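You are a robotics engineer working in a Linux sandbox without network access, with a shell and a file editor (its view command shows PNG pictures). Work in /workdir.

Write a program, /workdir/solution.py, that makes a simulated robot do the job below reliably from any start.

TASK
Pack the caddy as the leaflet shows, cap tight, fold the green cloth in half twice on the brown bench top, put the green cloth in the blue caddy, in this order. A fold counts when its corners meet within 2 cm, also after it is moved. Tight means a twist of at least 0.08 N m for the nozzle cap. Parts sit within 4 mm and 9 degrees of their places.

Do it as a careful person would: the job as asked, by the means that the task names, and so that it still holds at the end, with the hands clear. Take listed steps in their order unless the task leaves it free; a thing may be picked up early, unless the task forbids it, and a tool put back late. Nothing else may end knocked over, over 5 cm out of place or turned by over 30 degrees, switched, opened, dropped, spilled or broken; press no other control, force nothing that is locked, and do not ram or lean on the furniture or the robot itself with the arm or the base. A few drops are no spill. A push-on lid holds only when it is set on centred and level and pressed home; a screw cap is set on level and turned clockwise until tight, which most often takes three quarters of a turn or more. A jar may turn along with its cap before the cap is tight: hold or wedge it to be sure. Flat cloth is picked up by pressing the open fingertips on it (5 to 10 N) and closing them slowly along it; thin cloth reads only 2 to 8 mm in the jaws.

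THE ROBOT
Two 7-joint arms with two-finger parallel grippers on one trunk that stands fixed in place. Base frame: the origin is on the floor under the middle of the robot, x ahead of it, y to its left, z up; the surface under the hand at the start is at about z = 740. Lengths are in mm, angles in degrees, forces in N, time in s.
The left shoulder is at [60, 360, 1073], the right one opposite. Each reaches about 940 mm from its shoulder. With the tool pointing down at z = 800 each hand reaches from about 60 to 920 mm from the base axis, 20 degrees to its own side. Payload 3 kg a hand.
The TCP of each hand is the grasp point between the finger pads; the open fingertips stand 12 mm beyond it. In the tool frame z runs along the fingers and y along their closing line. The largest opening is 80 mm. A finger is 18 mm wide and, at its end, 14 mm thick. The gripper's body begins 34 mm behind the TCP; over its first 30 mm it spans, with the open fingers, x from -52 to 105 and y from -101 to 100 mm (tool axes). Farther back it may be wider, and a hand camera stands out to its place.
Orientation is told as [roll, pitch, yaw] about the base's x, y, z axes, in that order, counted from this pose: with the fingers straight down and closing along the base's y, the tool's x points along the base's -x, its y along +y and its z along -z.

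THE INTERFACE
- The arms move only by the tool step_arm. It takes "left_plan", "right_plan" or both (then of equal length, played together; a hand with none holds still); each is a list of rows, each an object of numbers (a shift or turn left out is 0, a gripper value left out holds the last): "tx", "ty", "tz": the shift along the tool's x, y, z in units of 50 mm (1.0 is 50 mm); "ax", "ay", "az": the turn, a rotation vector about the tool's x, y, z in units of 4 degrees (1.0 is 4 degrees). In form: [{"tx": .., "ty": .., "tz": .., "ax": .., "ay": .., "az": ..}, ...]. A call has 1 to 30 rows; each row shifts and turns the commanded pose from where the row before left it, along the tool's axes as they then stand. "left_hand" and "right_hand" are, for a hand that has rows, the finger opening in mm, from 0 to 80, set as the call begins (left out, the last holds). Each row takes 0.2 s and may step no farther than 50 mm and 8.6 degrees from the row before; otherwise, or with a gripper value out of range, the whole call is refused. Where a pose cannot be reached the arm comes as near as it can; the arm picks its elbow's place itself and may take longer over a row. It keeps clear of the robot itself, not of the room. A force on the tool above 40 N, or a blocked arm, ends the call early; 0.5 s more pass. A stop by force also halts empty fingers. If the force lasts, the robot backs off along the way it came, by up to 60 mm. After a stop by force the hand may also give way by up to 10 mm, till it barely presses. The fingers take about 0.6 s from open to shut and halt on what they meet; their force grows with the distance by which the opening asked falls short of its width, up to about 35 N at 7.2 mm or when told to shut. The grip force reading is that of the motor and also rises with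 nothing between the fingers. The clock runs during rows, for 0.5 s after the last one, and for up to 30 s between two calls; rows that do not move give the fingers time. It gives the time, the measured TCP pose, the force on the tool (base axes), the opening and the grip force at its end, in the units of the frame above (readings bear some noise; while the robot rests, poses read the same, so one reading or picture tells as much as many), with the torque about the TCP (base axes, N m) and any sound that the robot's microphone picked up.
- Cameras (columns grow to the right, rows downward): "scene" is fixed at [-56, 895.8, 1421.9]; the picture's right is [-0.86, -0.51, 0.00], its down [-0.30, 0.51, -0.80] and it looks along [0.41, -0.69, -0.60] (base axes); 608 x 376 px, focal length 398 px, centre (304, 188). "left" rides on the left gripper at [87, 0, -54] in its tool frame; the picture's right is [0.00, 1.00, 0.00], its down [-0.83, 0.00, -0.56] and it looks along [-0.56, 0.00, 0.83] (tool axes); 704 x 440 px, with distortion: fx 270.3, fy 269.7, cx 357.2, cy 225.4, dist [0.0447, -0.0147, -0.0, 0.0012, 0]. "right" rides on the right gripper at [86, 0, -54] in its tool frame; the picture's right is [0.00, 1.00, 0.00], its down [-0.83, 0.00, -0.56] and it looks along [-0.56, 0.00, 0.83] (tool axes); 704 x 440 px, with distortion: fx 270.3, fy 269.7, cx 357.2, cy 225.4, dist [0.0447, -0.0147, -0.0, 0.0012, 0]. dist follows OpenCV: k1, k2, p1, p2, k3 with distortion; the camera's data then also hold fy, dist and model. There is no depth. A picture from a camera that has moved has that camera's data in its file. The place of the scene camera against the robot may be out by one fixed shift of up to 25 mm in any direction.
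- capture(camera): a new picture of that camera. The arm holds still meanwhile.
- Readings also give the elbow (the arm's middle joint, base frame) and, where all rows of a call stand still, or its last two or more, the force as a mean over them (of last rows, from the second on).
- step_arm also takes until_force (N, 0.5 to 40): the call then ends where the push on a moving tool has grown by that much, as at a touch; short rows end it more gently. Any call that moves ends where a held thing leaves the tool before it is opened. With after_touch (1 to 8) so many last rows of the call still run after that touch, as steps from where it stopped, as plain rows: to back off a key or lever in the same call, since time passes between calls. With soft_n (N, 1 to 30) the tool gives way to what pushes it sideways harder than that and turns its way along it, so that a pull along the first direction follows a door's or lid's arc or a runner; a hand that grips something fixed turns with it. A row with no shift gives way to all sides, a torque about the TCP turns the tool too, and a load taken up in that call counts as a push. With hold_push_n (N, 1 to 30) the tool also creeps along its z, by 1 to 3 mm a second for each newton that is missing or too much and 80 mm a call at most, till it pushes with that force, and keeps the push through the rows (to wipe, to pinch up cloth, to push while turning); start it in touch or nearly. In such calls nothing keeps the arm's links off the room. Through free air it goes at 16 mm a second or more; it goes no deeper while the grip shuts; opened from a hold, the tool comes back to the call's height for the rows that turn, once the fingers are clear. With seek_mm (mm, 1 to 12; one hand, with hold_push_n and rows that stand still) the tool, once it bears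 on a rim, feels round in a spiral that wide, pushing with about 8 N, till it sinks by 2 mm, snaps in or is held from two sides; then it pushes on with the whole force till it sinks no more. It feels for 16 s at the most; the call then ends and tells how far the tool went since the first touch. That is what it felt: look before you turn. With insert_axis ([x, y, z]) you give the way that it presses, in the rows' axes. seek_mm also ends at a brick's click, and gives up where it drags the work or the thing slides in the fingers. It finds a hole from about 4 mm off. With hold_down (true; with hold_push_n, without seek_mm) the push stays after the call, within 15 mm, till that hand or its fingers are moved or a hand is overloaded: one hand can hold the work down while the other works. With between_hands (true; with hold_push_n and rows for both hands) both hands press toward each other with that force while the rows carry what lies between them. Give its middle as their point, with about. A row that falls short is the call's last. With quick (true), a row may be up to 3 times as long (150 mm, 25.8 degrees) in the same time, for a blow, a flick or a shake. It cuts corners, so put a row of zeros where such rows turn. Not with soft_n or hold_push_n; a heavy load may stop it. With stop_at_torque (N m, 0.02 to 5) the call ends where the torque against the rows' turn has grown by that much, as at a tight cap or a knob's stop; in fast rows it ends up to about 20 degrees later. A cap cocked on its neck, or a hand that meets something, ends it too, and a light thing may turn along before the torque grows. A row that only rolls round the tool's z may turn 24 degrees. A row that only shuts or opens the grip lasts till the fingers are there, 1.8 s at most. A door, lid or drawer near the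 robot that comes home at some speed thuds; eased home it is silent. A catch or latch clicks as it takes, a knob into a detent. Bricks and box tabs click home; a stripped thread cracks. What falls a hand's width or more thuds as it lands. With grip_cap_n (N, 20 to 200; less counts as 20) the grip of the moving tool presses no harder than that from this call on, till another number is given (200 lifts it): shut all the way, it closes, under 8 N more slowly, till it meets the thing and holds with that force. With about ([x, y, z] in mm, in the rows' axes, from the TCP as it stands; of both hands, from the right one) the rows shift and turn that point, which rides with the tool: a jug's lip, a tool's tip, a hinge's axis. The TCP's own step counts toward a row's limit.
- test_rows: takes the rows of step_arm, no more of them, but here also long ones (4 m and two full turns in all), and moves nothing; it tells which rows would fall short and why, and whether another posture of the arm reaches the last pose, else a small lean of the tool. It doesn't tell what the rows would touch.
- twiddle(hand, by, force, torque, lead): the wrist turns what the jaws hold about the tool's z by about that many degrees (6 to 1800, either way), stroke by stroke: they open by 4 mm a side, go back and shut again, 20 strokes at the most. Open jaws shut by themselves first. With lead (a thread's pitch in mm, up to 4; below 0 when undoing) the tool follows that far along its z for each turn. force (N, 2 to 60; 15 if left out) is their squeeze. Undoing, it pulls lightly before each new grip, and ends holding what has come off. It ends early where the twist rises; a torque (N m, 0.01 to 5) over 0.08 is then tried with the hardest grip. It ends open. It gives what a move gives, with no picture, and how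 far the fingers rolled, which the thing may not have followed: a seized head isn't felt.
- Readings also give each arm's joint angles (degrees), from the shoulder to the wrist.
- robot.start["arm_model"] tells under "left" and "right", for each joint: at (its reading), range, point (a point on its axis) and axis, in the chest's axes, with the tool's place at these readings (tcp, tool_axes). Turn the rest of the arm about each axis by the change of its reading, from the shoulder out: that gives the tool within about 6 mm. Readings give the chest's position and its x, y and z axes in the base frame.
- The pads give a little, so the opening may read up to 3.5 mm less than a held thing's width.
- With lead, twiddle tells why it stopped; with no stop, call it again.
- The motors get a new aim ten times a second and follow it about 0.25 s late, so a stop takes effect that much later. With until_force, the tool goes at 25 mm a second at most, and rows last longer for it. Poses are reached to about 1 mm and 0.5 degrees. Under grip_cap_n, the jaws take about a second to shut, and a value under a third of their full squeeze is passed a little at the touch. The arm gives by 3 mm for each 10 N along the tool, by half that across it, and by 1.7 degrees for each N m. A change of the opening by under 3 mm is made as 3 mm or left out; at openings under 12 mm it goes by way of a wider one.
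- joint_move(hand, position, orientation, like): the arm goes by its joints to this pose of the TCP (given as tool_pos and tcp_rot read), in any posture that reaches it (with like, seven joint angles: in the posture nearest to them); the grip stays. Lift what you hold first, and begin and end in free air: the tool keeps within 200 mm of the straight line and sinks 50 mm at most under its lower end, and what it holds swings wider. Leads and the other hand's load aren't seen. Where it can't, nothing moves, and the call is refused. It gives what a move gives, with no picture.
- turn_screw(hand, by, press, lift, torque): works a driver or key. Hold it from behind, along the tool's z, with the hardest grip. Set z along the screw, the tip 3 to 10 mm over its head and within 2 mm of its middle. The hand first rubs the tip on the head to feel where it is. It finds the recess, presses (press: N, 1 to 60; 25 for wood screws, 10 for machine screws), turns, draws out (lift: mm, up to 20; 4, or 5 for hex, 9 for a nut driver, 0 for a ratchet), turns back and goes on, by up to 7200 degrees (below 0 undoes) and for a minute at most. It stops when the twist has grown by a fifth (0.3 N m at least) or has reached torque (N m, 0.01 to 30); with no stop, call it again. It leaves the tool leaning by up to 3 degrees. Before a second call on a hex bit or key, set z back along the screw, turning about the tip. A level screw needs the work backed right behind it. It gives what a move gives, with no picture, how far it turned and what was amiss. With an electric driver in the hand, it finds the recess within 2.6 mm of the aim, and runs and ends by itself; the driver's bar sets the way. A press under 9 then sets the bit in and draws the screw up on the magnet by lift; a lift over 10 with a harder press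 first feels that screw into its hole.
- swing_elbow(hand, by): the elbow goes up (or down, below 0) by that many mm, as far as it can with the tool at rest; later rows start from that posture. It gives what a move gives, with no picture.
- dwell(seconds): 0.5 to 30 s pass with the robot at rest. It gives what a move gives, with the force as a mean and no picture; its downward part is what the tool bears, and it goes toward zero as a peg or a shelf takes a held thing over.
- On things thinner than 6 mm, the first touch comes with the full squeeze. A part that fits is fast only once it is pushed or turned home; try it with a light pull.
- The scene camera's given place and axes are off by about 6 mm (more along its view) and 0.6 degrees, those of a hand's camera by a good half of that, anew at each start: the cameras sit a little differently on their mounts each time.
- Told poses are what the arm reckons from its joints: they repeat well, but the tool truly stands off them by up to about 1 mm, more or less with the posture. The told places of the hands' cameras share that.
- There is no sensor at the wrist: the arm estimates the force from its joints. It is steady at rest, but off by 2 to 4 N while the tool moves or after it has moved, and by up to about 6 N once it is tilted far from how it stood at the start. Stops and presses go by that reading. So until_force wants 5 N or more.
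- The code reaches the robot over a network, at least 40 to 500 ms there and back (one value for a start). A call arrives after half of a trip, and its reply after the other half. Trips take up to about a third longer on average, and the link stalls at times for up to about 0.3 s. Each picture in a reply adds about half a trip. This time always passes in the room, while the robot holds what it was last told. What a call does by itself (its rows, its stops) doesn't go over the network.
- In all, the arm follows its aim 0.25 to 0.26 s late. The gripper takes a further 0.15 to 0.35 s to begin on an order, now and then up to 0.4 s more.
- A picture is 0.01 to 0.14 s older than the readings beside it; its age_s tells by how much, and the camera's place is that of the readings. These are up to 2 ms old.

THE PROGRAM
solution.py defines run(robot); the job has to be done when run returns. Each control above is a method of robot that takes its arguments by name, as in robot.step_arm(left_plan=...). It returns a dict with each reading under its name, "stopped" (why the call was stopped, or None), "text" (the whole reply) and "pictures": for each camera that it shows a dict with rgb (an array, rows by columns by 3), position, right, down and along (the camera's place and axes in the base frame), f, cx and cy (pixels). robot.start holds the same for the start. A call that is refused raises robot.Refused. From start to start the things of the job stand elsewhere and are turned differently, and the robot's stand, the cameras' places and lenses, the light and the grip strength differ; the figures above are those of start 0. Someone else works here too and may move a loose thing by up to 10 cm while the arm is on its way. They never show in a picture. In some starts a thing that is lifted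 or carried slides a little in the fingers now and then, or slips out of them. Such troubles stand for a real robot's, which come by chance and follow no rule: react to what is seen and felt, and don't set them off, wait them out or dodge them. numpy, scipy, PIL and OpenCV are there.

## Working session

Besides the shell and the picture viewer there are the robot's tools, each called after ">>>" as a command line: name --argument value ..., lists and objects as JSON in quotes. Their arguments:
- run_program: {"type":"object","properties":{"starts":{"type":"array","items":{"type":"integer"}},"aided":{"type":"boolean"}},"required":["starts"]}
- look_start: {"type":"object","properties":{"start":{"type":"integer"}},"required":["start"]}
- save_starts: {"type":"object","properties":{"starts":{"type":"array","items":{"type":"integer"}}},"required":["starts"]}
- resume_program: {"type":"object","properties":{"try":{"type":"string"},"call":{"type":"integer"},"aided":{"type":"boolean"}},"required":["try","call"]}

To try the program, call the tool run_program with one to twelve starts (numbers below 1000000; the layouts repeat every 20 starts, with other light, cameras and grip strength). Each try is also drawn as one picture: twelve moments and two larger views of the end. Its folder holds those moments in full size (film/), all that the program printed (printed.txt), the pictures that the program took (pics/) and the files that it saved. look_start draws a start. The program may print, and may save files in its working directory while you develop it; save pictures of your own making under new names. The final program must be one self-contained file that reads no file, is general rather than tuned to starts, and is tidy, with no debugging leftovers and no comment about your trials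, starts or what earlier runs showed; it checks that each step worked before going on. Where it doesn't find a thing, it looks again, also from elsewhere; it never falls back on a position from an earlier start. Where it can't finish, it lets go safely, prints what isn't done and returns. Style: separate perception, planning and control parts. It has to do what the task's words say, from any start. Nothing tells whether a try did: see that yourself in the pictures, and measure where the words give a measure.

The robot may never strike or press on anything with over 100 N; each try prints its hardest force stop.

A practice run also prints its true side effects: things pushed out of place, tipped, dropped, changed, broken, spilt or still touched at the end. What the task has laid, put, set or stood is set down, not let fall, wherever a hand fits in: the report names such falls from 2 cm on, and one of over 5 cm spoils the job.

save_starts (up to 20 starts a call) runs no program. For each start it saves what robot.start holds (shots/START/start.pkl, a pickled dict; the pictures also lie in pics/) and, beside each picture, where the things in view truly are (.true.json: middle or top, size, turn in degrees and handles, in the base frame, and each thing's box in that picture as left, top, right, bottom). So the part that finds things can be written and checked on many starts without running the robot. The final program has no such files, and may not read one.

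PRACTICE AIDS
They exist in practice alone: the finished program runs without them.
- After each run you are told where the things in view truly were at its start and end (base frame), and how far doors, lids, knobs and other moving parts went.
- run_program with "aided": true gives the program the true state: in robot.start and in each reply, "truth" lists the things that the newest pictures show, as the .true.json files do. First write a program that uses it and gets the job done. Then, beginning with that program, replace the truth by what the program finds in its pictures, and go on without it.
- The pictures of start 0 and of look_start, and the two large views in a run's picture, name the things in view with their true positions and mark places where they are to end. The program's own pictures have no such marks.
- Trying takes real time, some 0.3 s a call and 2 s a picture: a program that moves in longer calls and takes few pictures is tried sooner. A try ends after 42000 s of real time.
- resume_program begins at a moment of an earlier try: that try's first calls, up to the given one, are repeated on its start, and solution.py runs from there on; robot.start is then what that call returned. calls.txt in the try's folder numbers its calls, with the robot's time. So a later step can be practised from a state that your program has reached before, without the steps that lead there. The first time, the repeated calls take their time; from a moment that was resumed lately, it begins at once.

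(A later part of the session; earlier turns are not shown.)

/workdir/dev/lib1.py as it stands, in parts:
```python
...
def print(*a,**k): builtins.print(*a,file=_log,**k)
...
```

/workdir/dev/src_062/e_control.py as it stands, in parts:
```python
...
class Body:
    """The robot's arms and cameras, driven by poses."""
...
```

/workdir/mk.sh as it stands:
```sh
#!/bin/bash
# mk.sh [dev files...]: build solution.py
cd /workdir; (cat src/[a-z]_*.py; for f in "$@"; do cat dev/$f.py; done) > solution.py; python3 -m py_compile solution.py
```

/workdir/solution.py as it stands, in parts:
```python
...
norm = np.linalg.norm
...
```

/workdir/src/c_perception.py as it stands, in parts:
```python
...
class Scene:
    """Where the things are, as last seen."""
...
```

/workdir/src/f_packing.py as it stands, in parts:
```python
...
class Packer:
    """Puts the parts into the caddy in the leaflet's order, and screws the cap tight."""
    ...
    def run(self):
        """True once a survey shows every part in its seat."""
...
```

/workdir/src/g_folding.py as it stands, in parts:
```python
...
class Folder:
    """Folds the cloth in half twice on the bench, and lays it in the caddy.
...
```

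View /workdir/runs/062_start840/film.png

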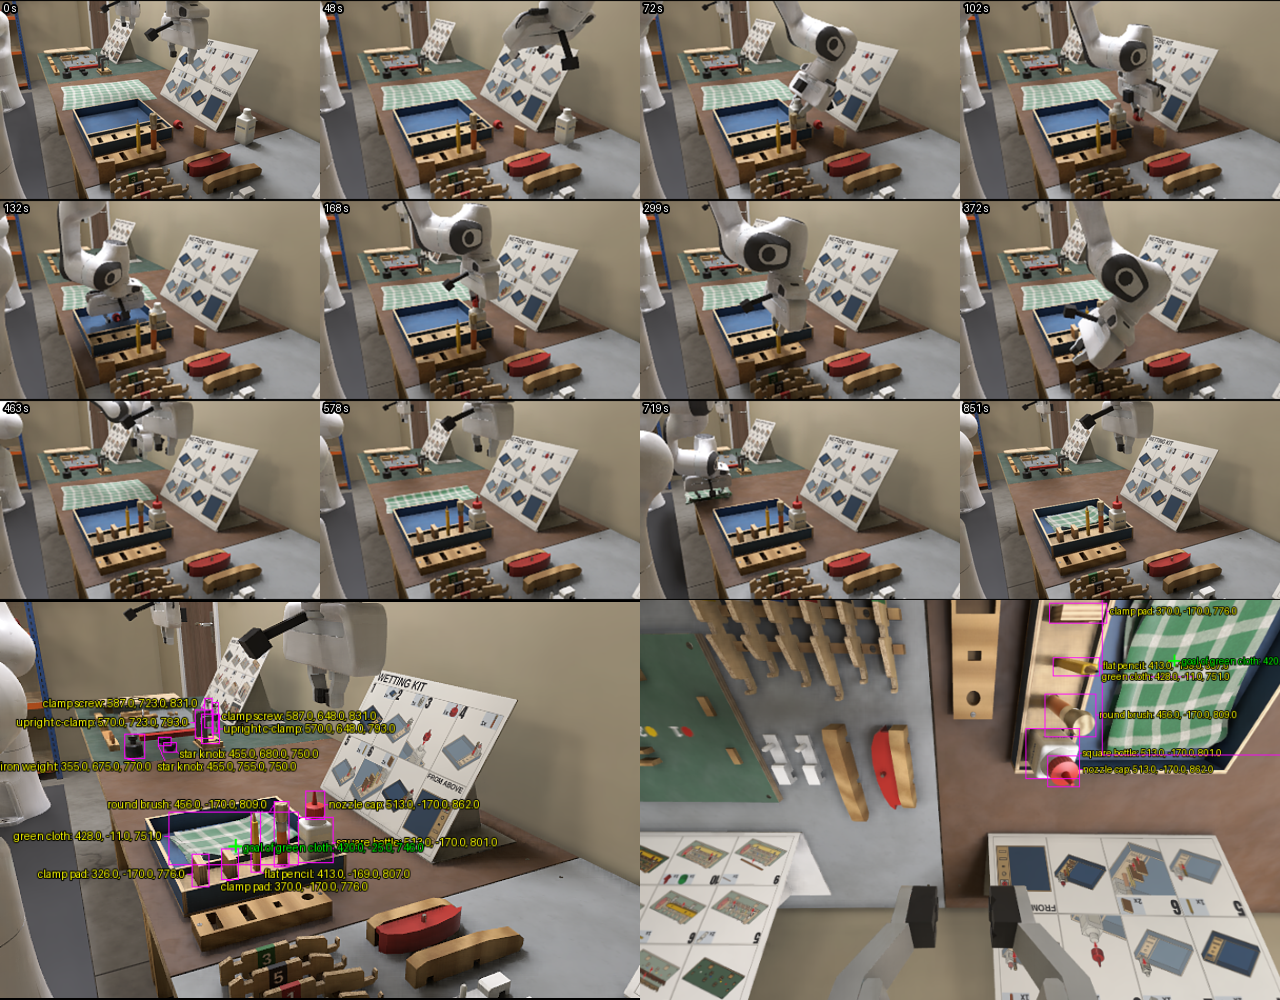

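>>> run_program --starts '[846,847,848,849,850,851]'

```text
start 846: the program ran to its end; ended at 896 s after 360 calls; force stops 0; side effects: none; picture: runs/063_start846/film.png
truly, at the start (base frame, mm): square bottle middle [671.0, -266.0, 795.0], turned 62.0 degrees; round brush middle [553.0, -270.0, 808.0], turned -90.0 degrees; flat pencil middle [507.0, -270.0, 806.0], turned -90.0 degrees; clamp pad middle [760.0, -288.0, 770.0], turned -23.0 degrees; clamp pad middle [562.0, -349.0, 746.0], turned 22.0 degrees; nozzle cap middle [749.0, -201.0, 755.0], turned -135.0 degrees; green cloth middle [571.0, 364.0, 741.0], its own corners [[386.0, 553.0, 741.0], [349.0, 234.0, 741.0], [748.0, 183.0, 741.0], [785.0, 502.0, 741.0]], 100% lying open; brown bench top top [695.0, 135.0, 740.0], turned -90.0 degrees; blue caddy top [520.0, -25.0, 746.0], turned -90.0 degrees; green rib middle [471.0, -372.0, 761.0], turned -90.0 degrees; black rib middle [466.0, -409.0, 761.0], turned -90.0 degrees; tip block middle [663.0, -390.0, 760.0], turned -90.0 degrees; red rib middle [477.0, -446.0, 761.0], turned -90.0 degrees; blue caddy middle [520.0, -60.0, 761.0], turned -90.0 degrees; blue rib middle [469.0, -483.0, 761.0], turned -90.0 degrees; root block middle [678.0, -465.0, 757.0], turned -90.0 degrees
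truly, at the end (base frame, mm): square bottle middle [613.0, -170.0, 801.0], turned -1.0 degrees; round brush middle [556.0, -170.0, 809.0], turned 90.0 degrees; flat pencil middle [513.0, -169.0, 807.0], turned -90.0 degrees; clamp pad middle [470.0, -170.0, 776.0], turned 90.0 degrees; clamp pad middle [425.0, -170.0, 776.0], turned 90.0 degrees; nozzle cap middle [613.0, -170.0, 862.0], turned 104.0 degrees; green cloth middle [519.0, -23.0, 750.0], its own corners [[427.0, 52.0, 752.0], [423.0, 50.0, 750.0], [421.0, 52.0, 749.0], [421.0, 53.0, 747.0]], 26% lying open; brown bench top top [695.0, 135.0, 740.0], turned -90.0 degrees; blue caddy top [520.0, -25.0, 746.0], turned -90.0 degrees; iron weight middle [455.0, 675.0, 770.0], turned -90.0 degrees; clamp screw middle [687.0, 648.0, 831.0], turned -90.0 degrees; clamp screw middle [687.0, 723.0, 831.0], turned -90.0 degrees; green rib middle [471.0, -372.0, 761.0], turned -90.0 degrees; star knob middle [555.0, 680.0, 750.0], turned -90.0 degrees; locating dowel middle [411.0, 770.0, 765.0], turned -90.0 degrees; star knob middle [555.0, 755.0, 750.0], turned -90.0 degrees
Packing: the held thing left the fingers
Packing: a pose was out of reach
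Done.

start 847: the program ran to its end; ended at 920 s after 464 calls; force stops 0; side effects: none; picture: runs/063_start847/film.png
truly, at the start (base frame, mm): square bottle middle [681.0, -424.0, 795.0], turned -179.0 degrees; round brush middle [503.0, -420.0, 808.0], turned -90.0 degrees; flat pencil middle [457.0, -420.0, 806.0], turned -90.0 degrees; clamp pad middle [312.0, -386.0, 770.0], turned -76.0 degrees; clamp pad middle [664.0, -269.0, 770.0], turned 138.0 degrees; nozzle cap middle [662.0, -332.0, 755.0], turned -161.0 degrees; green cloth middle [566.0, 160.0, 741.0], its own corners [[352.0, 316.0, 741.0], [369.0, -5.0, 741.0], [771.0, 11.0, 741.0], [755.0, 332.0, 741.0]], 100% lying open; brown bench top top [645.0, -15.0, 740.0], turned -90.0 degrees; blue caddy top [470.0, -175.0, 746.0], turned -90.0 degrees; blue caddy middle [470.0, -210.0, 761.0], turned -90.0 degrees; green rib middle [421.0, -522.0, 761.0], turned -90.0 degrees; black rib middle [416.0, -559.0, 761.0], turned -90.0 degrees; tip block middle [613.0, -540.0, 760.0], turned -90.0 degrees; red rib middle [427.0, -596.0, 761.0], turned -90.0 degrees; blue rib middle [419.0, -633.0, 761.0], turned -90.0 degrees; clamp screw middle [637.0, 498.0, 831.0], turned -90.0 degrees
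truly, at the end (base frame, mm): square bottle middle [563.0, -320.0, 801.0], turned 180.0 degrees; round brush middle [507.0, -319.0, 809.0], turned 59.0 degrees; flat pencil middle [463.0, -319.0, 807.0], turned -90.0 degrees; clamp pad middle [375.0, -320.0, 776.0], turned -90.0 degrees; clamp pad middle [420.0, -319.0, 776.0], turned 90.0 degrees; nozzle cap middle [563.0, -320.0, 862.0], turned 105.0 degrees; green cloth middle [470.0, -174.0, 751.0], its own corners [[372.0, -115.0, 754.0], [365.0, -112.0, 749.0], [369.0, -108.0, 748.0], [371.0, -106.0, 747.0]], 27% lying open; brown bench top top [645.0, -15.0, 740.0], turned -90.0 degrees; blue caddy top [470.0, -175.0, 746.0], turned -90.0 degrees; blue caddy middle [470.0, -210.0, 761.0], turned -90.0 degrees; star knob middle [505.0, 605.0, 750.0], turned -90.0 degrees; hold-down bar middle [545.0, 693.0, 748.0], turned -90.0 degrees; upright c-clamp middle [620.0, 573.0, 793.0], turned -90.0 degrees; clamp screw middle [637.0, 498.0, 831.0], turned -90.0 degrees; star knob middle [505.0, 530.0, 750.0], turned -90.0 degrees; iron weight middle [405.0, 525.0, 770.0], turned -90.0 degrees
Done.

start 848: the program ran to its end; ended at 730 s after 293 calls; force stops 0; side effects: none; picture: runs/063_start848/film.png
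truly, at the start (base frame, mm): square bottle middle [622.0, -328.0, 795.0], turned 139.0 degrees; round brush middle [553.0, -320.0, 808.0], turned -90.0 degrees; flat pencil middle [507.0, -320.0, 806.0], turned -90.0 degrees; clamp pad middle [462.0, -320.0, 775.0], turned -90.0 degrees; clamp pad middle [417.0, -320.0, 775.0], turned -90.0 degrees; nozzle cap middle [703.0, -308.0, 755.0], turned -151.0 degrees; green cloth middle [591.0, 295.0, 741.0], its own corners [[380.0, 455.0, 741.0], [391.0, 133.0, 741.0], [793.0, 142.0, 741.0], [782.0, 463.0, 741.0]], 100% lying open; brown bench top top [695.0, 85.0, 740.0], turned -90.0 degrees; blue caddy top [520.0, -75.0, 746.0], turned -90.0 degrees; blue caddy middle [520.0, -110.0, 761.0], turned -90.0 degrees; green rib middle [471.0, -422.0, 761.0], turned -90.0 degrees; black rib middle [466.0, -459.0, 761.0], turned -90.0 degrees; tip block middle [663.0, -440.0, 760.0], turned -90.0 degrees; red rib middle [477.0, -496.0, 761.0], turned -90.0 degrees; blue rib middle [469.0, -533.0, 761.0], turned -90.0 degrees; root block middle [678.0, -515.0, 757.0], turned -90.0 degrees
truly, at the end (base frame, mm): square bottle middle [613.0, -219.0, 801.0], turned -180.0 degrees; round brush middle [555.0, -219.0, 809.0], turned -149.0 degrees; flat pencil middle [512.0, -220.0, 807.0], turned -90.0 degrees; clamp pad middle [425.0, -220.0, 776.0], turned 90.0 degrees; clamp pad middle [471.0, -219.0, 776.0], turned -90.0 degrees; nozzle cap middle [613.0, -219.0, 862.0], turned 95.0 degrees; green cloth middle [522.0, -82.0, 751.0], its own corners [[431.0, -13.0, 752.0], [428.0, -13.0, 750.0], [424.0, -8.0, 749.0], [424.0, -6.0, 747.0]], 27% lying open; brown bench top top [695.0, 85.0, 740.0], turned -90.0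 degrees; blue caddy top [520.0, -75.0, 746.0], turned -90.0 degrees; clamp screw middle [687.0, 673.0, 831.0], turned -90.0 degrees; clamp screw middle [687.0, 598.0, 831.0], turned -90.0 degrees; upright c-clamp middle [670.0, 673.0, 793.0], turned -90.0 degrees; green rib middle [471.0, -422.0, 761.0], turned -90.0 degrees; upright c-clamp middle [670.0, 598.0, 793.0], turned -90.0 degrees; blue caddy middle [520.0, -110.0, 761.0], turned -90.0 degrees; black rib middle [466.0, -459.0, 761.0], turned -90.0 degrees
Done.

start 849: the program ran to its end; ended at 885 s after 339 calls; force stops 0; side effects: none; picture: runs/063_start849/film.png
truly, at the start (base frame, mm): square bottle middle [748.0, -346.0, 795.0], turned 155.0 degrees; round brush middle [553.0, -420.0, 808.0], turned -90.0 degrees; flat pencil middle [507.0, -420.0, 806.0], turned -90.0 degrees; clamp pad middle [674.0, -438.0, 770.0], turned 41.0 degrees; clamp pad middle [361.0, -397.0, 770.0], turned 22.0 degrees; nozzle cap middle [616.0, -399.0, 755.0], turned -90.0 degrees; green cloth middle [574.0, 139.0, 741.0], its own corners [[383.0, 322.0, 741.0], [356.0, 2.0, 741.0], [757.0, -37.0, 741.0], [784.0, 284.0, 741.0]], 100% lying open; brown bench top top [695.0, -15.0, 740.0], turned -90.0 degrees; blue caddy top [520.0, -175.0, 746.0], turned -90.0 degrees; green rib middle [471.0, -522.0, 761.0], turned -90.0 degrees; blue caddy middle [520.0, -210.0, 761.0], turned -90.0 degrees; black rib middle [466.0, -559.0, 761.0], turned -90.0 degrees; red rib middle [477.0, -596.0, 761.0], turned -90.0 degrees; blue rib middle [469.0, -633.0, 761.0], turned -90.0 degrees; tip block middle [663.0, -540.0, 760.0], turned -90.0 degrees; clamp screw middle [687.0, 498.0, 831.0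], turned -90.0 degrees
truly, at the end (base frame, mm): square bottle middle [613.0, -319.0, 801.0], turned 180.0 degrees; round brush middle [555.0, -320.0, 809.0], turned -77.0 degrees; flat pencil middle [514.0, -320.0, 807.0], turned -90.0 degrees; clamp pad middle [425.0, -320.0, 776.0], turned 90.0 degrees; clamp pad middle [469.0, -320.0, 776.0], turned -90.0 degrees; nozzle cap middle [613.0, -319.0, 862.0], turned 74.0 degrees; green cloth middle [519.0, -181.0, 751.0], its own corners [[427.0, -113.0, 752.0], [422.0, -113.0, 750.0], [420.0, -108.0, 749.0], [421.0, -110.0, 747.0]], 26% lying open; brown bench top top [695.0, -15.0, 740.0], turned -90.0 degrees; blue caddy top [520.0, -174.0, 746.0], turned -90.0 degrees; blue caddy middle [520.0, -209.0, 761.0], turned -90.0 degrees; clamp screw middle [687.0, 573.0, 831.0], turned -90.0 degrees; star knob middle [555.0, 605.0, 750.0], turned -90.0 degrees; hold-down bar middle [595.0, 693.0, 748.0], turned -90.0 degrees; long door block middle [411.0, 765.0, 746.0], turned -90.0 degrees; iron weight middle [455.0, 525.0, 770.0], turned -90.0 degrees; upright c-clamp middle [670.0, 573.0, 793.0], turned -90.0 degrees
Done.

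start 850: the program ran to its end; ended at 708 s after 284 calls; force stops 0; side effects: none; picture: runs/063_start850/film.png
truly, at the start (base frame, mm): square bottle middle [793.0, -409.0, 795.0], turned -164.0 degrees; round brush middle [603.0, -420.0, 808.0], turned -90.0 degrees; flat pencil middle [557.0, -420.0, 806.0], turned -90.0 degrees; clamp pad middle [431.0, -381.0, 770.0], turned 11.0 degrees; clamp pad middle [415.0, -442.0, 770.0], turned -144.0 degrees; nozzle cap middle [712.0, -468.0, 755.0], turned 66.0 degrees; green cloth middle [608.0, 156.0, 741.0], its own corners [[399.0, 318.0, 741.0], [406.0, -4.0, 741.0], [809.0, 1.0, 741.0], [801.0, 322.0, 741.0]], 100% lying open; brown bench top top [745.0, -15.0, 740.0], turned -90.0 degrees; blue caddy top [570.0, -175.0, 746.0], turned -90.0 degrees; blue caddy middle [570.0, -210.0, 761.0], turned -90.0 degrees; green rib middle [521.0, -522.0, 761.0], turned -90.0 degrees; black rib middle [516.0, -559.0, 761.0], turned -90.0 degrees; red rib middle [527.0, -596.0, 761.0], turned -90.0 degrees; tip block middle [713.0, -540.0, 760.0], turned -90.0 degrees; blue rib middle [519.0, -633.0, 761.0], turned -90.0 degrees; white rib middle [514.0, -670.0, 761.0], turned -90.0 degrees
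truly, at the end (base frame, mm): square bottle middle [663.0, -320.0, 801.0], turned -179.0 degrees; round brush middle [606.0, -320.0, 809.0], turned -149.0 degrees; flat pencil middle [563.0, -320.0, 807.0], turned -90.0 degrees; clamp pad middle [475.0, -321.0, 776.0], turned 90.0 degrees; clamp pad middle [521.0, -320.0, 776.0], turned 90.0 degrees; nozzle cap middle [663.0, -320.0, 862.0], turned 166.0 degrees; green cloth middle [569.0, -182.0, 751.0], its own corners [[475.0, -117.0, 754.0], [471.0, -117.0, 751.0], [467.0, -109.0, 749.0], [469.0, -109.0, 747.0]], 27% lying open; brown bench top top [745.0, -15.0, 740.0], turned -90.0 degrees; blue caddy top [570.0, -175.0, 746.0], turned -90.0 degrees; locating dowel middle [461.0, 665.0, 765.0], turned -90.0 degrees; locating dowel middle [461.0, 620.0, 765.0], turned -90.0 degrees; blue caddy middle [570.0, -210.0, 761.0], turned -90.0 degrees; long door block middle [461.0, 765.0, 746.0], turned -90.0 degrees; iron weight middle [505.0, 525.0, 770.0], turned -90.0 degrees; star knob middle [605.0, 605.0, 750.0], turned -90.0 degrees; hold-down bar middle [645.0, 693.0, 748.0], turned -90.0 degrees
Done.

start 851: the program ran to its end; ended at 764 s after 311 calls; force stops 0; side effects: none; picture: runs/063_start851/film.png
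truly, at the start (base frame, mm): square bottle middle [789.0, -412.0, 795.0], turned -131.0 degrees; round brush middle [603.0, -420.0, 808.0], turned -90.0 degrees; flat pencil middle [557.0, -420.0, 806.0], turned -90.0 degrees; clamp pad middle [716.0, -398.0, 770.0], turned -13.0 degrees; clamp pad middle [436.0, -386.0, 770.0], turned 10.0 degrees; nozzle cap middle [751.0, -324.0, 755.0], turned 134.0 degrees; green cloth middle [611.0, 158.0, 741.0], its own corners [[400.0, 317.0, 741.0], [411.0, -4.0, 741.0], [813.0, 5.0, 741.0], [802.0, 327.0, 741.0]], 100% lying open; brown bench top top [745.0, -15.0, 740.0], turned -90.0 degrees; blue caddy top [570.0, -175.0, 746.0], turned -90.0 degrees; white rib middle [514.0, -670.0, 761.0], turned -90.0 degrees; yellow rib middle [524.0, -707.0, 761.0], turned -90.0 degrees; blue rib middle [519.0, -633.0, 761.0], turned -90.0 degrees; red rib middle [526.0, -596.0, 761.0], turned -90.0 degrees; black rib middle [516.0, -559.0, 761.0], turned -90.0 degrees; main spar middle [445.0, -950.0, 758.0], turned -90.0 degrees; green rib middle [521.0, -522.0, 761.0], turned -90.0 degrees
truly, at the end (base frame, mm): square bottle middle [663.0, -320.0, 801.0], turned 179.0 degrees; round brush middle [606.0, -319.0, 809.0], turned -149.0 degrees; flat pencil middle [562.0, -320.0, 807.0], turned -90.0 degrees; clamp pad middle [520.0, -320.0, 776.0], turned -90.0 degrees; clamp pad middle [475.0, -320.0, 776.0], turned 90.0 degrees; nozzle cap middle [663.0, -320.0, 862.0], turned 74.0 degrees; green cloth middle [572.0, -178.0, 751.0], its own corners [[478.0, -109.0, 752.0], [477.0, -107.0, 750.0], [472.0, -107.0, 748.0], [473.0, -106.0, 747.0]], 27% lying open; brown bench top top [745.0, -15.0, 740.0], turned -90.0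 degrees; blue caddy top [570.0, -175.0, 746.0], turned -90.0 degrees; blue caddy middle [570.0, -210.0, 761.0], turned -90.0 degrees; iron weight middle [505.0, 525.0, 770.0], turned -90.0 degrees; star knob middle [605.0, 605.0, 750.0], turned -90.0 degrees; clamp screw middle [737.0, 573.0, 831.0], turned -90.0 degrees; star knob middle [605.0, 530.0, 750.0], turned -90.0 degrees; upright c-clamp middle [721.0, 573.0, 793.0], turned -90.0 degrees; clamp screw middle [737.0, 498.0, 831.0], turned -90.0 degrees
Packing: the held thing left the fingers
Done.
```

```bash
cd /workdir; cmp solution.py dev/solution_062.py && cmp solution.py runs/063_start851/solution.py && echo "solution.py is the tried version"; python3 - <<'EOF'
import numpy as np, itertools
C={840:[[333,56,758],[322,52,752],[323,48,750],[327,47,748]],841:[[487,-1,753],[483,1,751],[479,5,748],[481,6,747]],
842:[[479,-10,752],[476,-7,751],[472,-4,748],[474,-3,747]],843:[[425,-20,753],[419,-17,752],[416,-7,749],[417,-7,747]],
844:[[377,-68,756],[371,-70,753],[371,-65,749],[372,-65,747]],845:[[424,-57,752],[422,-58,750],[420,-54,749],[421,-54,747]],
846:[[427,52,752],[423,50,750],[421,52,749],[421,53,747]],847:[[372,-115,754],[365,-112,749],[369,-108,748],[371,-106,747]],
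848:[[431,-13,752],[428,-13,750],[424,-8,749],[424,-6,747]],849:[[427,-113,752],[422,-113,750],[420,-108,749],[421,-110,747]],
850:[[475,-117,754],[471,-117,751],[467,-109,749],[469,-109,747]],851:[[478,-109,752],[477,-107,750],[472,-107,748],[473,-106,747]]}
for k,c in C.items(): print(k, round(max(np.linalg.norm(np.subtract(a,b)) for a,b in itertools.combinations(c,2)),1), end=' | ')
EOF
echo; for r in runs/062_start84* runs/063_start8*; do echo "$r: twiddles $(grep -c twiddle $r/calls.txt): $(tr '\n' '|' < $r/printed.txt)"; done; awk '$2>400 && $2<600' runs/062_start840/calls.txt | tr '\n' ';' | cut -c1-2500
```

```text
solution.py is the tried version
840 15.1 | 841 11.2 | 842 10.0 | 843 16.4 | 844 10.7 | 845 6.6 | 846 7.9 | 847 11.4 | 848 11.1 | 849 9.1 | 850 12.4 | 851 7.7 | 
runs/062_start840: twiddles 1: Cloth: the arms find no way to fold the cloth|Cloth: a pose was out of reach|Done.|
runs/062_start841: twiddles 1: Done.|
runs/062_start842: twiddles 1: Done.|
runs/062_start843: twiddles 1: Packing: a pose was out of reach|Done.|
runs/062_start844: twiddles 1: Done.|
runs/062_start845: twiddles 1: Done.|
runs/063_start846: twiddles 1: Packing: the held thing left the fingers|Packing: a pose was out of reach|Done.|
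runs/063_start847: twiddles 1: Done.|
runs/063_start848: twiddles 1: Done.|
runs/063_start849: twiddles 1: Done.|
runs/063_start850: twiddles 1: Done.|
runs/063_start851: twiddles 1: Packing: the held thing left the fingers|Done.|
170 400.8 s step_arm;171 404.0 s step_arm;172 404.2 s capture;173 406.5 s step_arm;174 406.7 s capture;175 408.8 s step_arm;176 409.0 s capture;177 413.7 s step_arm;178 413.9 s capture;179 416.7 s step_arm;180 416.9 s capture;181 426.7 s step_arm;182 427.6 s step_arm;183 431.9 s step_arm;184 432.2 s capture;185 434.8 s step_arm;186 435.1 s capture;187 439.2 s step_arm;188 439.5 s capture;189 442.0 s step_arm;190 442.3 s capture;191 446.0 s step_arm;192 449.0 s joint_move;193 453.5 s step_arm;194 456.4 s step_arm;195 457.3 s step_arm;196 458.9 s step_arm;197 462.3 s joint_move;198 463.2 s step_arm;199 464.2 s step_arm;200 466.1 s step_arm;201 471.3 s joint_move;202 472.2 s step_arm;203 473.4 s step_arm;204 474.3 s step_arm;205 476.3 s step_arm;206 481.2 s joint_move;207 482.2 s step_arm;208 483.4 s step_arm;209 484.3 s step_arm;210 486.2 s step_arm;211 488.1 s joint_move;212 489.0 s step_arm;213 490.2 s step_arm;214 491.1 s step_arm;215 492.9 s step_arm;216 493.8 s step_arm;217 494.7 s step_arm;218 496.7 s step_arm;219 502.6 s joint_move;220 503.8 s step_arm;221 504.0 s capture;222 510.1 s step_arm;223 511.4 s step_arm;224 511.7 s capture;225 513.5 s step_arm;226 516.0 s step_arm;227 518.5 s step_arm;228 520.5 s step_arm;229 522.2 s step_arm;230 522.5 s capture;231 526.4 s step_arm;232 529.4 s joint_move;233 534.5 s step_arm;234 537.1 s step_arm;235 537.4 s capture;236 539.4 s step_arm;237 542.2 s step_arm;238 544.8 s step_arm;239 551.1 s step_arm;240 555.0 s step_arm;241 558.5 s step_arm;242 560.3 s step_arm;243 561.6 s step_arm;244 565.5 s step_arm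;245 568.7 s step_arm;246 568.9 s capture;247 577.8 s step_arm;248 581.0 s step_arm;249 582.3 s step_arm;250 582.5 s capture;251 584.3 s step_arm;252 586.1 s step_arm;253 589.9 s step_arm;254 591.8 s step_arm;255 595.6 s step_arm;256 598.7 s step_arm;257 599.0 s capture;
```

View /workdir/runs/063_start846/film.png

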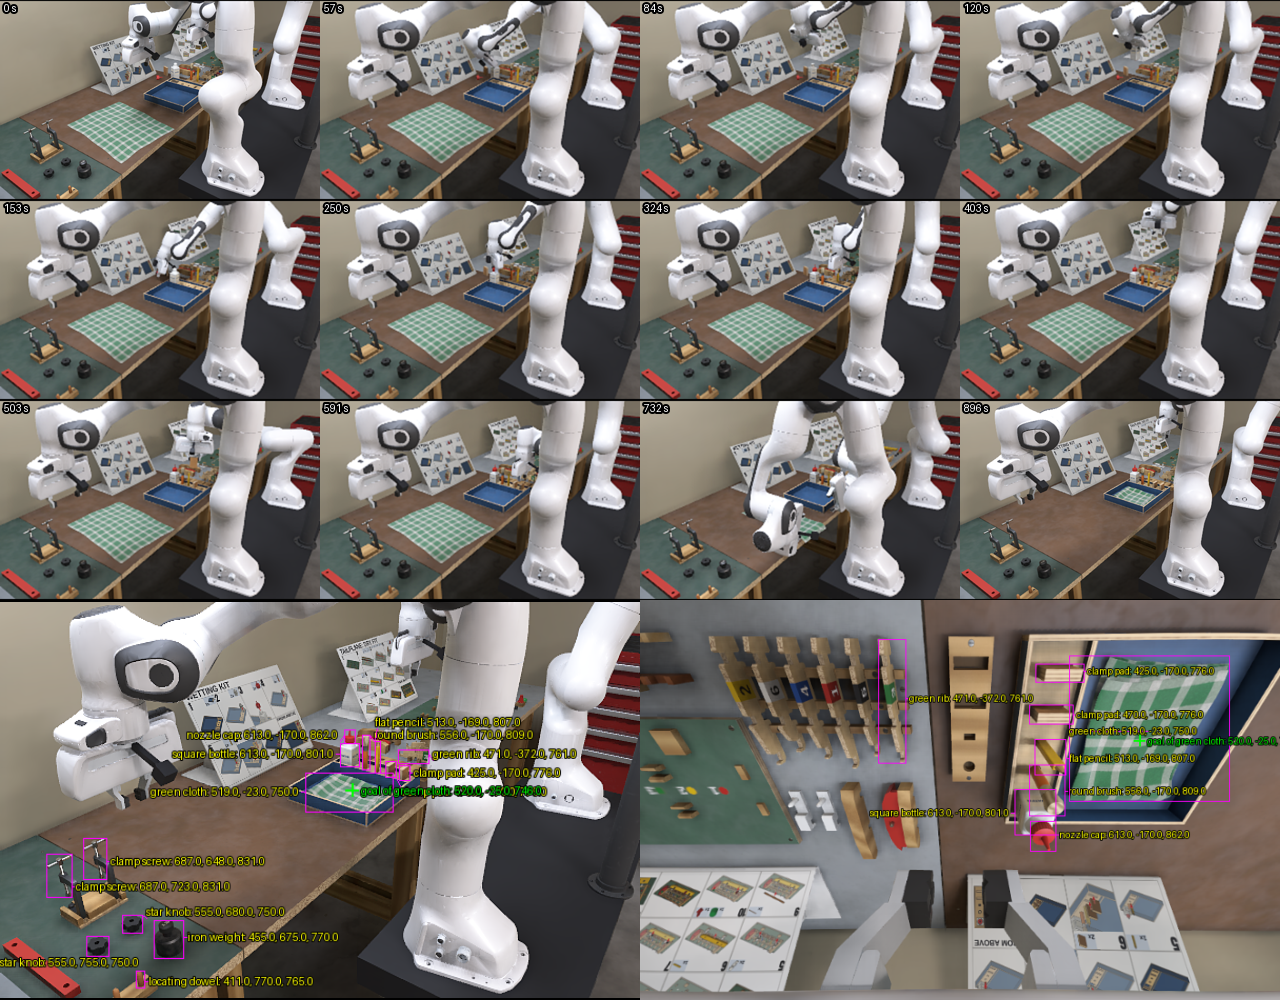

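View /workdir/runs/063_start851/film.png

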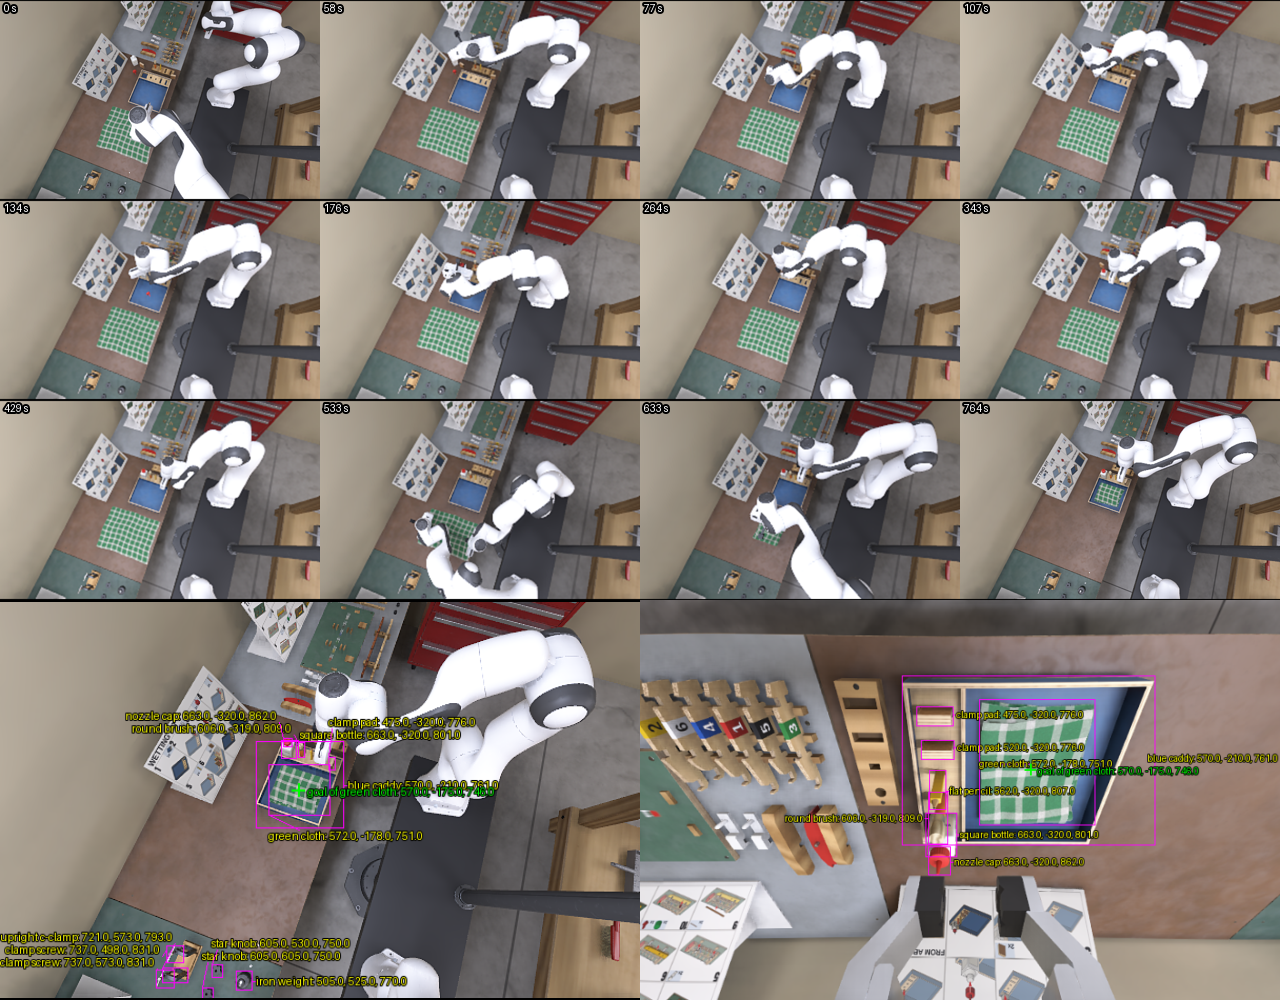

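```bash
cd /workdir; grep -n "arm_model" dev/log.py dev/x*.py | cut -c1-220; grep -n "_run\|^def run" dev/log.py | cut -c1-200; sed -n 155,172p runs/062_start840/calls.txt | tr '\n' ';'; ls shots | tr '\n' ' ' | cut -c1-600
```

```text
dev/log.py:13:    def __init__(s,r): s.r=r; s.start=dict(r.start); s.start.setdefault('arm_model',pickle.load(open('/workdir/shots/0/start.pkl','rb'))['arm_model']); s.Refused=r.Refused; s.n=0; s.k=0; s.last=r.start; s.t
10:def where(): return '>'.join(f.name for f in traceback.extract_stack() if f.filename==__file__ and f.name not in ('where','run','wrapped','call','move','go','__call__','<lambda>','traced','_run'))
56:_run=run
57:def run(robot):
58:    try: _run(Spy(robot))
155 375.9 s step_arm;156 377.5 s step_arm;157 379.4 s step_arm;158 382.7 s step_arm;159 383.0 s capture;160 385.0 s step_arm;161 385.2 s capture;162 387.1 s step_arm;163 390.0 s step_arm;164 392.0 s step_arm;165 393.7 s step_arm;166 395.2 s step_arm;167 395.5 s capture;168 396.9 s step_arm;169 399.1 s step_arm;170 400.8 s step_arm;171 404.0 s step_arm;172 404.2 s capture;0 1 10 11 12 13 14 15 16 17 18 19 2 3 4 5 6 7 8 800 801 804 806 809 810 811 812 814 815 816 819 9 
```

```bash
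cd /workdir; cat > dev/x27.py <<'EOF'

# ---------------- dev: from the last survey on
def _run(robot):
    body,scene=Body(robot),Scene(); P=Packer(body,scene); P.tight=True
    print(P.run(), Folder(body,scene).run())
EOF
./mk.sh log x27
```

```text
(no output)
```

>>> resume_program --try "062_start840" --call 169

```text
start 840: the program ran to its end; ended at 2440 s after 1468 calls; force stops 0; side effects: none; picture: runs/064_start840/film.png
truly, at the start (base frame, mm): square bottle middle [741.0, -323.0, 795.0], turned -169.0 degrees; round brush middle [453.0, -270.0, 808.0], turned -90.0 degrees; flat pencil middle [407.0, -270.0, 806.0], turned -90.0 degrees; clamp pad middle [301.0, -324.0, 770.0], turned -11.0 degrees; clamp pad middle [604.0, -280.0, 770.0], turned -74.0 degrees; nozzle cap middle [601.0, -163.0, 755.0], turned -84.0 degrees; green cloth middle [484.0, 323.0, 741.0], its own corners [[299.0, 512.0, 741.0], [262.0, 192.0, 741.0], [662.0, 142.0, 741.0], [698.0, 462.0, 741.0]], 100% lying open; brown bench top top [595.0, 135.0, 740.0], turned -90.0 degrees; blue caddy top [420.0, -25.0, 746.0], turned -90.0 degrees; tip block middle [563.0, -390.0, 760.0], turned -90.0 degrees; blue caddy middle [420.0, -60.0, 761.0], turned -90.0 degrees; leaflet middle [793.0, -24.0, 873.0], turned -90.0 degrees; root block middle [578.0, -465.0, 757.0], turned -90.0 degrees; green rib middle [371.0, -372.0, 761.0], turned -90.0 degrees; black rib middle [366.0, -409.0, 761.0], turned -90.0 degrees; red rib middle [377.0, -446.0, 761.0], turned -90.0 degrees
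truly, at the end (base frame, mm): square bottle middle [513.0, -169.0, 801.0], turned -91.0 degrees; round brush middle [456.0, -170.0, 809.0], turned 60.0 degrees; flat pencil middle [413.0, -169.0, 807.0], turned -90.0 degrees; clamp pad middle [420.0, -68.0, 776.0], turned 90.0 degrees; clamp pad middle [370.0, -169.0, 776.0], turned 90.0 degrees; nozzle cap middle [513.0, -169.0, 862.0], turned 89.0 degrees; green cloth middle [484.0, 323.0, 741.0], its own corners [[299.0, 512.0, 741.0], [262.0, 192.0, 741.0], [662.0, 142.0, 741.0], [698.0, 462.0, 741.0]], 100% lying open; brown bench top top [595.0, 135.0, 740.0], turned -90.0 degrees; blue caddy top [420.0, -25.0, 746.0], turned -90.0 degrees; clamp screw middle [587.0, 648.0, 831.0], turned -90.0 degrees; clamp screw middle [587.0, 723.0, 831.0], turned -90.0 degrees; tip block middle [563.0, -390.0, 760.0], turned -90.0 degrees; upright c-clamp middle [570.0, 648.0, 793.0], turned -90.0 degrees; upright c-clamp middle [570.0, 723.0, 793.0], turned -90.0 degrees; root block middle [578.0, -465.0, 757.0], turned -90.0 degrees; star knob middle [455.0, 680.0, 750.0], turned -90.0 degrees
Packing: the first pad does not go in
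Packing: the first pad does not go in
Packing: the first pad does not go in
Packing: the first pad does not go in
Packing: the first pad does not go in
Packing: the first pad does not go in
Packing: the held thing left the fingers
Packing: the first pad does not go in
Packing: the caddy is not where it was
CRASH ^^^^^^^^^^^^^^^^^^^^^^^^^^^^^^^^^^^^^^^^^^^^^^^^^^^^^^^^^
cv2.error: OpenCV(4.12.0) /io/opencv/modules/imgproc/src/imgwarp.cpp:1703: error: (-215:Assertion failed) !_map1.empty() in function 'remap'
```

```bash
cd /workdir; ./mk.sh; cmp solution.py runs/063_start851/solution.py && echo restored; r=$(ls -d runs/* | tail -1); echo $r; grep -n "stopped\|reach\|RECOVER\|efused" $r/log.txt | grep -v "as was asked" | cut -c1-420 | head -30
```

```text
restored
runs/064_start840
205:== RECOVER the first pad does not go in
420:== RECOVER the first pad does not go in
665:== RECOVER the first pad does not go in
881:== RECOVER the first pad does not go in
1098:== RECOVER the first pad does not go in
1316:== RECOVER the first pad does not go in
1362:   #1193 step_ t2044(7301) take  r [419.8, -50.7, 828.6] [0.2, 49.8, 90.6] F[2.2, 0.3, -1.3] w0.0 q[34, 35, 19, 111, -38, 84, -15] ['stopped in row 4 (right hand): the held thing left the tool; the commanded pose is now the measured one']
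1364:== RECOVER the held thing left the fingers
1573:== RECOVER the first pad does not go in
1654:== RECOVER the caddy is not where it was
1678:   #1459 step_ t2394(8307) reach  r [421.4, -330.3, 996.2] [0.2, -6.4, 80.0] F[-0.3, -3.0, -1.1] w80.0 q[3, -28, -1, 159, 8, 48, -83] 
```

```bash
cd /workdir; cmp solution.py runs/063_start851/solution.py && echo "solution.py is the tried version"; r=runs/064_start840; cat $r/printed.txt | tail -30 | cut -c1-200; sed -n 1,62p $r/log.txt | cut -c1-230
```

```text
solution.py is the tried version
Packing: the first pad does not go in
Packing: the first pad does not go in
Packing: the first pad does not go in
Packing: the first pad does not go in
Packing: the first pad does not go in
Packing: the first pad does not go in
Packing: the held thing left the fingers
Packing: the first pad does not go in
Packing: the caddy is not where it was
CRASH ^^^^^^^^^^^^^^^^^^^^^^^^^^^^^^^^^^^^^^^^^^^^^^^^^^^^^^^^^
cv2.error: OpenCV(4.12.0) /io/opencv/modules/imgproc/src/imgwarp.cpp:1703: error: (-215:Assertion failed) !_map1.empty() in function 'remap'


   #1 step_ t401(1262) grip  r [450.0, -135.1, 1047.6] [0.1, 49.6, 90.5] F[0.8, -0.9, -1.2] w80.0 q[21, 6, 25, 118, -34, 96, -35] 
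   #2 step_ t404(1267) enter  r [543.3, -148.8, 1137.6] [-0.2, 33.1, -0.5] F[-2.0, -0.4, -3.6] w80.0 q[10, 16, 10, 86, 9, 109, 22] 
   #3 pic v000 survey>overview>look_from>look
   #4 step_ t406(1273) enter  r [387.6, -231.0, 986.6] [0.1, 13.5, -0.2] F[0.0, 0.7, -2.5] w80.0 q[7, -21, 12, 151, 10, 62, 13] 
   #5 pic v001 survey>look_from>look
   #6 step_ t409(1278) enter  r [469.2, -103.7, 1009.0] [-0.3, -2.5, -45.3] F[-1.0, -0.8, -2.6] w80.0 q[4, -8, 29, 136, 1, 50, 77] 
   #7 pic v002 survey>look_from>look
   #8 step_ t414(1285) enter  r [595.7, -174.7, 983.9] [0.2, 25.2, 90.0] F[0.3, -0.6, -1.7] w80.0 q[1, 17, 27, 111, -32, 70, -47] 
   #9 pic v003 survey>look_from>look
   #10 step_ t416(1290) enter  r [460.9, -348.2, 999.5] [-0.6, -8.2, 79.7] F[-2.0, 0.8, -1.7] w80.0 q[-10, -21, 9, 152, 15, 47, -91] 
   #11 pic v004 survey>look_from>look
calibrate [ 0.8 -3.1 -3.8] [0.19, 0.0, 0.03] [420.6 -60.3 739.6]/[0. 0.] q0.71 [2.6s]
enter rack [ 388.5 -270.5  740.4]/[0.  0.1] q0.84  [0.0s]
enter leaflet [699.2 -25.  739.7]/[0.3 0. ] q0.50  [0.0s]
enter cap [ 513.5 -170.   841.8]/[0. 0.] q0.85  [0.0s]
enter bottle [ 513.5 -169.8  745.6]/[-0.  0.] q0.71  [0.0s]
enter brush [ 456.6 -170.8  745.8]/[0. 0.] q0.73  [0.0s]
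enter pencil [ 413.6 -169.6  745.7]/[0. 0.] q0.74  [0.0s]
enter first pad [ 326.4 -169.9  745.5]/[-0.  0.] q0.79  [0.0s]
enter second pad [ 371.1 -170.5  745.5]/[-0.  0.] q0.79  [0.0s]
direct n15 c24 w12/20 (89,-50) (90,-50) rows True [1.4s]
== TAKE first pad
   #12 step_ t432(1327) enter  r [450.7, -115.9, 1050.0] [-1.0, 49.9, 88.9] F[2.1, 0.7, -1.2] w80.0 q[-3, 12, 52, 114, -38, 102, -29] 
   #13 step_ t434(1332) take  r [327.1, -115.8, 843.7] [-0.3, 50.2, 89.8] F[0.8, 0.0, -2.0] w20.5 q[6, 28, 49, 133, -43, 84, -2] 
   #14 pic v005 step>insert>take>sight>look
refit first pad [ 325.9 -169.3  745.4]/[180.   0.] q0.75  [0.0s]
refit first pad [ 325.9 -169.3  745.4]/[180.   0.] q0.74  [0.0s]
   #15 step_ t437(1337) take {'until_force': 12} r [326.1, -142.4, 821.3] [-0.2, 50.1, 89.8] F[2.2, 0.1, -1.7] w20.5 q[5, 29, 47, 136, -46, 80, -1] 
   #16 pic v006 step>insert>take>sight>look
refit first pad [ 325.8 -169.4  745.3]/[180.   0.] q0.72  [0.0s]
refit first pad [ 325.8 -169.4  745.3]/[180.   0.] q0.72  [0.0s]
   #17 step_ t440(1344) take {'until_force': 12} r [325.9, -169.0, 798.9] [-0.2, 50.1, 89.8] F[1.7, -1.8, -2.7] w20.5 q[3, 30, 45, 139, -50, 78, 1] 
   #18 step_ t441(1351) grip  r [325.9, -169.0, 799.0] [-0.2, 50.0, 89.9] F[1.2, -2.0, -2.9] w12.2 q[3, 30, 45, 139, -50, 78, 1] 
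   #19 step_ t443(1358) take  r [326.0, -169.3, 829.2] [-0.2, 50.0, 89.8] F[1.0, -0.1, -3.2] w12.2 q[0, 25, 48, 141, -46, 78, -3] 
   #20 step_ t445(1364) take  r [325.8, -168.7, 958.5] [-0.2, 50.0, 89.8] F[0.6, 0.1, -1.3] w12.2 q[-4, -6, 56, 143, -25, 82, -27] 
   #21 step_ t446(1369) bring  r [371.2, -170.0, 968.4] [-0.2, 50.0, 89.8] F[2.1, 0.2, -3.7] w12.2 q[-7, 0, 54, 137, -31, 85, -27] 
   #22 pic v007 step>insert>bring>watch_grasp>look
refine_grasp d [0. 0. 0.]  [0.1s]
refit caddy [420.4 -60.  739.5]/[0. 0.] q0.84  [0.0s]
   #23 step_ t448(1378) insert  r [372.5, -168.9, 855.1] [-0.2, 50.3, 89.8] F[1.4, -4.3, 24.9] w12.2 q[-3, 24, 49, 136, -47, 82, -9] 
   #24 pic v008 step>insert>watch_grasp>look
refine_grasp d [0. 0. 0.]  [0.1s]
refit caddy [420.5 -59.7 739.3]/[-0.  0.] q0.81  [0.0s]
   #25 step_ t451(1387) push_in  r [370.6, -167.6, 829.2] [-0.2, 49.9, 89.9] F[1.5, -1.1, 26.8] w12.2 q[-1, 28, 47, 135, -50, 81, -6] 
   #26 step_ t452(1392) push_in {'until_force': 6} r [369.8, -168.2, 828.2] [0.1, 49.8, 90.1] F[1.4, -1.3, -2.4] w12.2 q[-1, 28, 47, 136, -50, 80, -6] ["stopped in row 3 (right hand): the force on the tool changed by as much as wa
   #27 step_ t453(1395) push_in  r [369.5, -169.1, 830.6] [0.1, 49.8, 90.1] F[1.9, -0.2, -2.5] w12.2 q[-1, 28, 47, 136, -50, 80, -6] 
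   #28 step_ t454(1397) push_in  r [370.4, -171.6, 828.8] [0.1, 49.8, 90.1] F[1.4, -0.8, -1.3] w12.2 q[-1, 28, 47, 136, -50, 80, -6] 
   #29 step_ t455(1402) push_in {'until_force': 6} r [370.6, -171.0, 826.8] [0.1, 49.7, 90.0] F[1.3, -0.8, -0.4] w12.2 q[-1, 28, 46, 136, -50, 80, -6] ["stopped in row 4 (right hand): the force on the tool changed by as much as wa
   #30 step_ t456(1404) push_in  r [370.4, -171.2, 830.2] [0.1, 49.8, 90.1] F[1.6, -0.3, -1.4] w12.2 q[-1, 27, 47, 136, -50, 80, -6] 
   #31 step_ t457(1406) push_in  r [370.2, -167.9, 828.4] [-0.3, 50.2, 89.7] F[1.7, -1.7, -0.5] w12.2 q[0, 28, 46, 135, -50, 81, -6] 
   #32 step_ t459(1410) push_in {'until_force': 6} r [370.6, -167.9, 827.0] [-0.2, 50.1, 89.8] F[0.5, -1.1, 0.1] w12.2 q[0, 28, 46, 135, -50, 81, -5] ["stopped in row 4 (right hand): the force on the tool changed by as much as was
   #33 step_ t460(1412) push_in  r [370.4, -168.1, 829.9] [-0.2, 50.2, 89.8] F[0.6, 0.3, -0.6] w12.2 q[-1, 28, 46, 135, -50, 81, -6] 
   #34 step_ t461(1415) push_in  r [371.8, -170.5, 828.8] [-0.2, 50.2, 89.8] F[1.7, -0.9, -2.4] w12.2 q[-1, 28, 46, 135, -50, 81, -6] 
   #35 step_ t462(1419) push_in {'until_force': 6} r [372.1, -170.2, 827.0] [0.4, 49.9, 90.2] F[1.5, -1.1, -1.1] w12.2 q[-1, 28, 46, 135, -50, 80, -6] ["stopped in row 4 (right hand): the force on the tool changed by as much as wa
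   #36 step_ t463(1422) push_in  r [371.7, -170.8, 829.5] [0.4, 49.9, 90.3] F[0.6, -1.2, -1.7] w12.2 q[-1, 28, 46, 136, -50, 80, -6] 
   #37 step_ t464(1426) push_in  r [369.1, -170.3, 828.5] [-0.2, 50.2, 89.7] F[0.7, -0.5, -1.3] w12.2 q[-1, 28, 46, 136, -50, 81, -6] 
   #38 step_ t466(1432) push_in {'until_force': 6} r [369.4, -169.6, 826.8] [-0.3, 50.1, 89.7] F[0.9, -0.1, -0.7] w12.2 q[0, 28, 46, 136, -50, 80, -6] ["stopped in row 4 (right hand): the force on the tool changed by as much as wa
   #39 step_ t466(1435) push_in  r [369.4, -170.0, 830.0] [-0.2, 50.1, 89.7] F[1.5, 1.7, -1.8] w12.2 q[-1, 28, 46, 136, -50, 81, -6] 
   #40 step_ t468(1439) push_in  r [371.7, -168.9, 828.3] [0.0, 49.7, 90.0] F[0.0, 0.1, -3.1] w12.2 q[-1, 28, 46, 135, -50, 80, -6] 
   #41 step_ t469(1444) push_in {'until_force': 6} r [371.8, -168.9, 826.9] [0.0, 49.7, 89.9] F[0.4, 0.3, -1.4] w12.2 q[0, 28, 46, 135, -50, 80, -6] ["stopped in row 4 (right hand): the force on the tool changed by as much as was 
   #42 step_ t470(1447) push_in  r [371.8, -169.0, 830.3] [0.0, 49.7, 90.0] F[1.1, -0.8, -1.5] w12.2 q[-1, 27, 46, 136, -49, 80, -6] 
   #43 step_ t471(1449) push_in  r [368.4, -169.4, 827.7] [0.0, 49.8, 90.0] F[0.9, -1.4, -1.2] w12.2 q[0, 28, 46, 136, -50, 80, -6] 
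```

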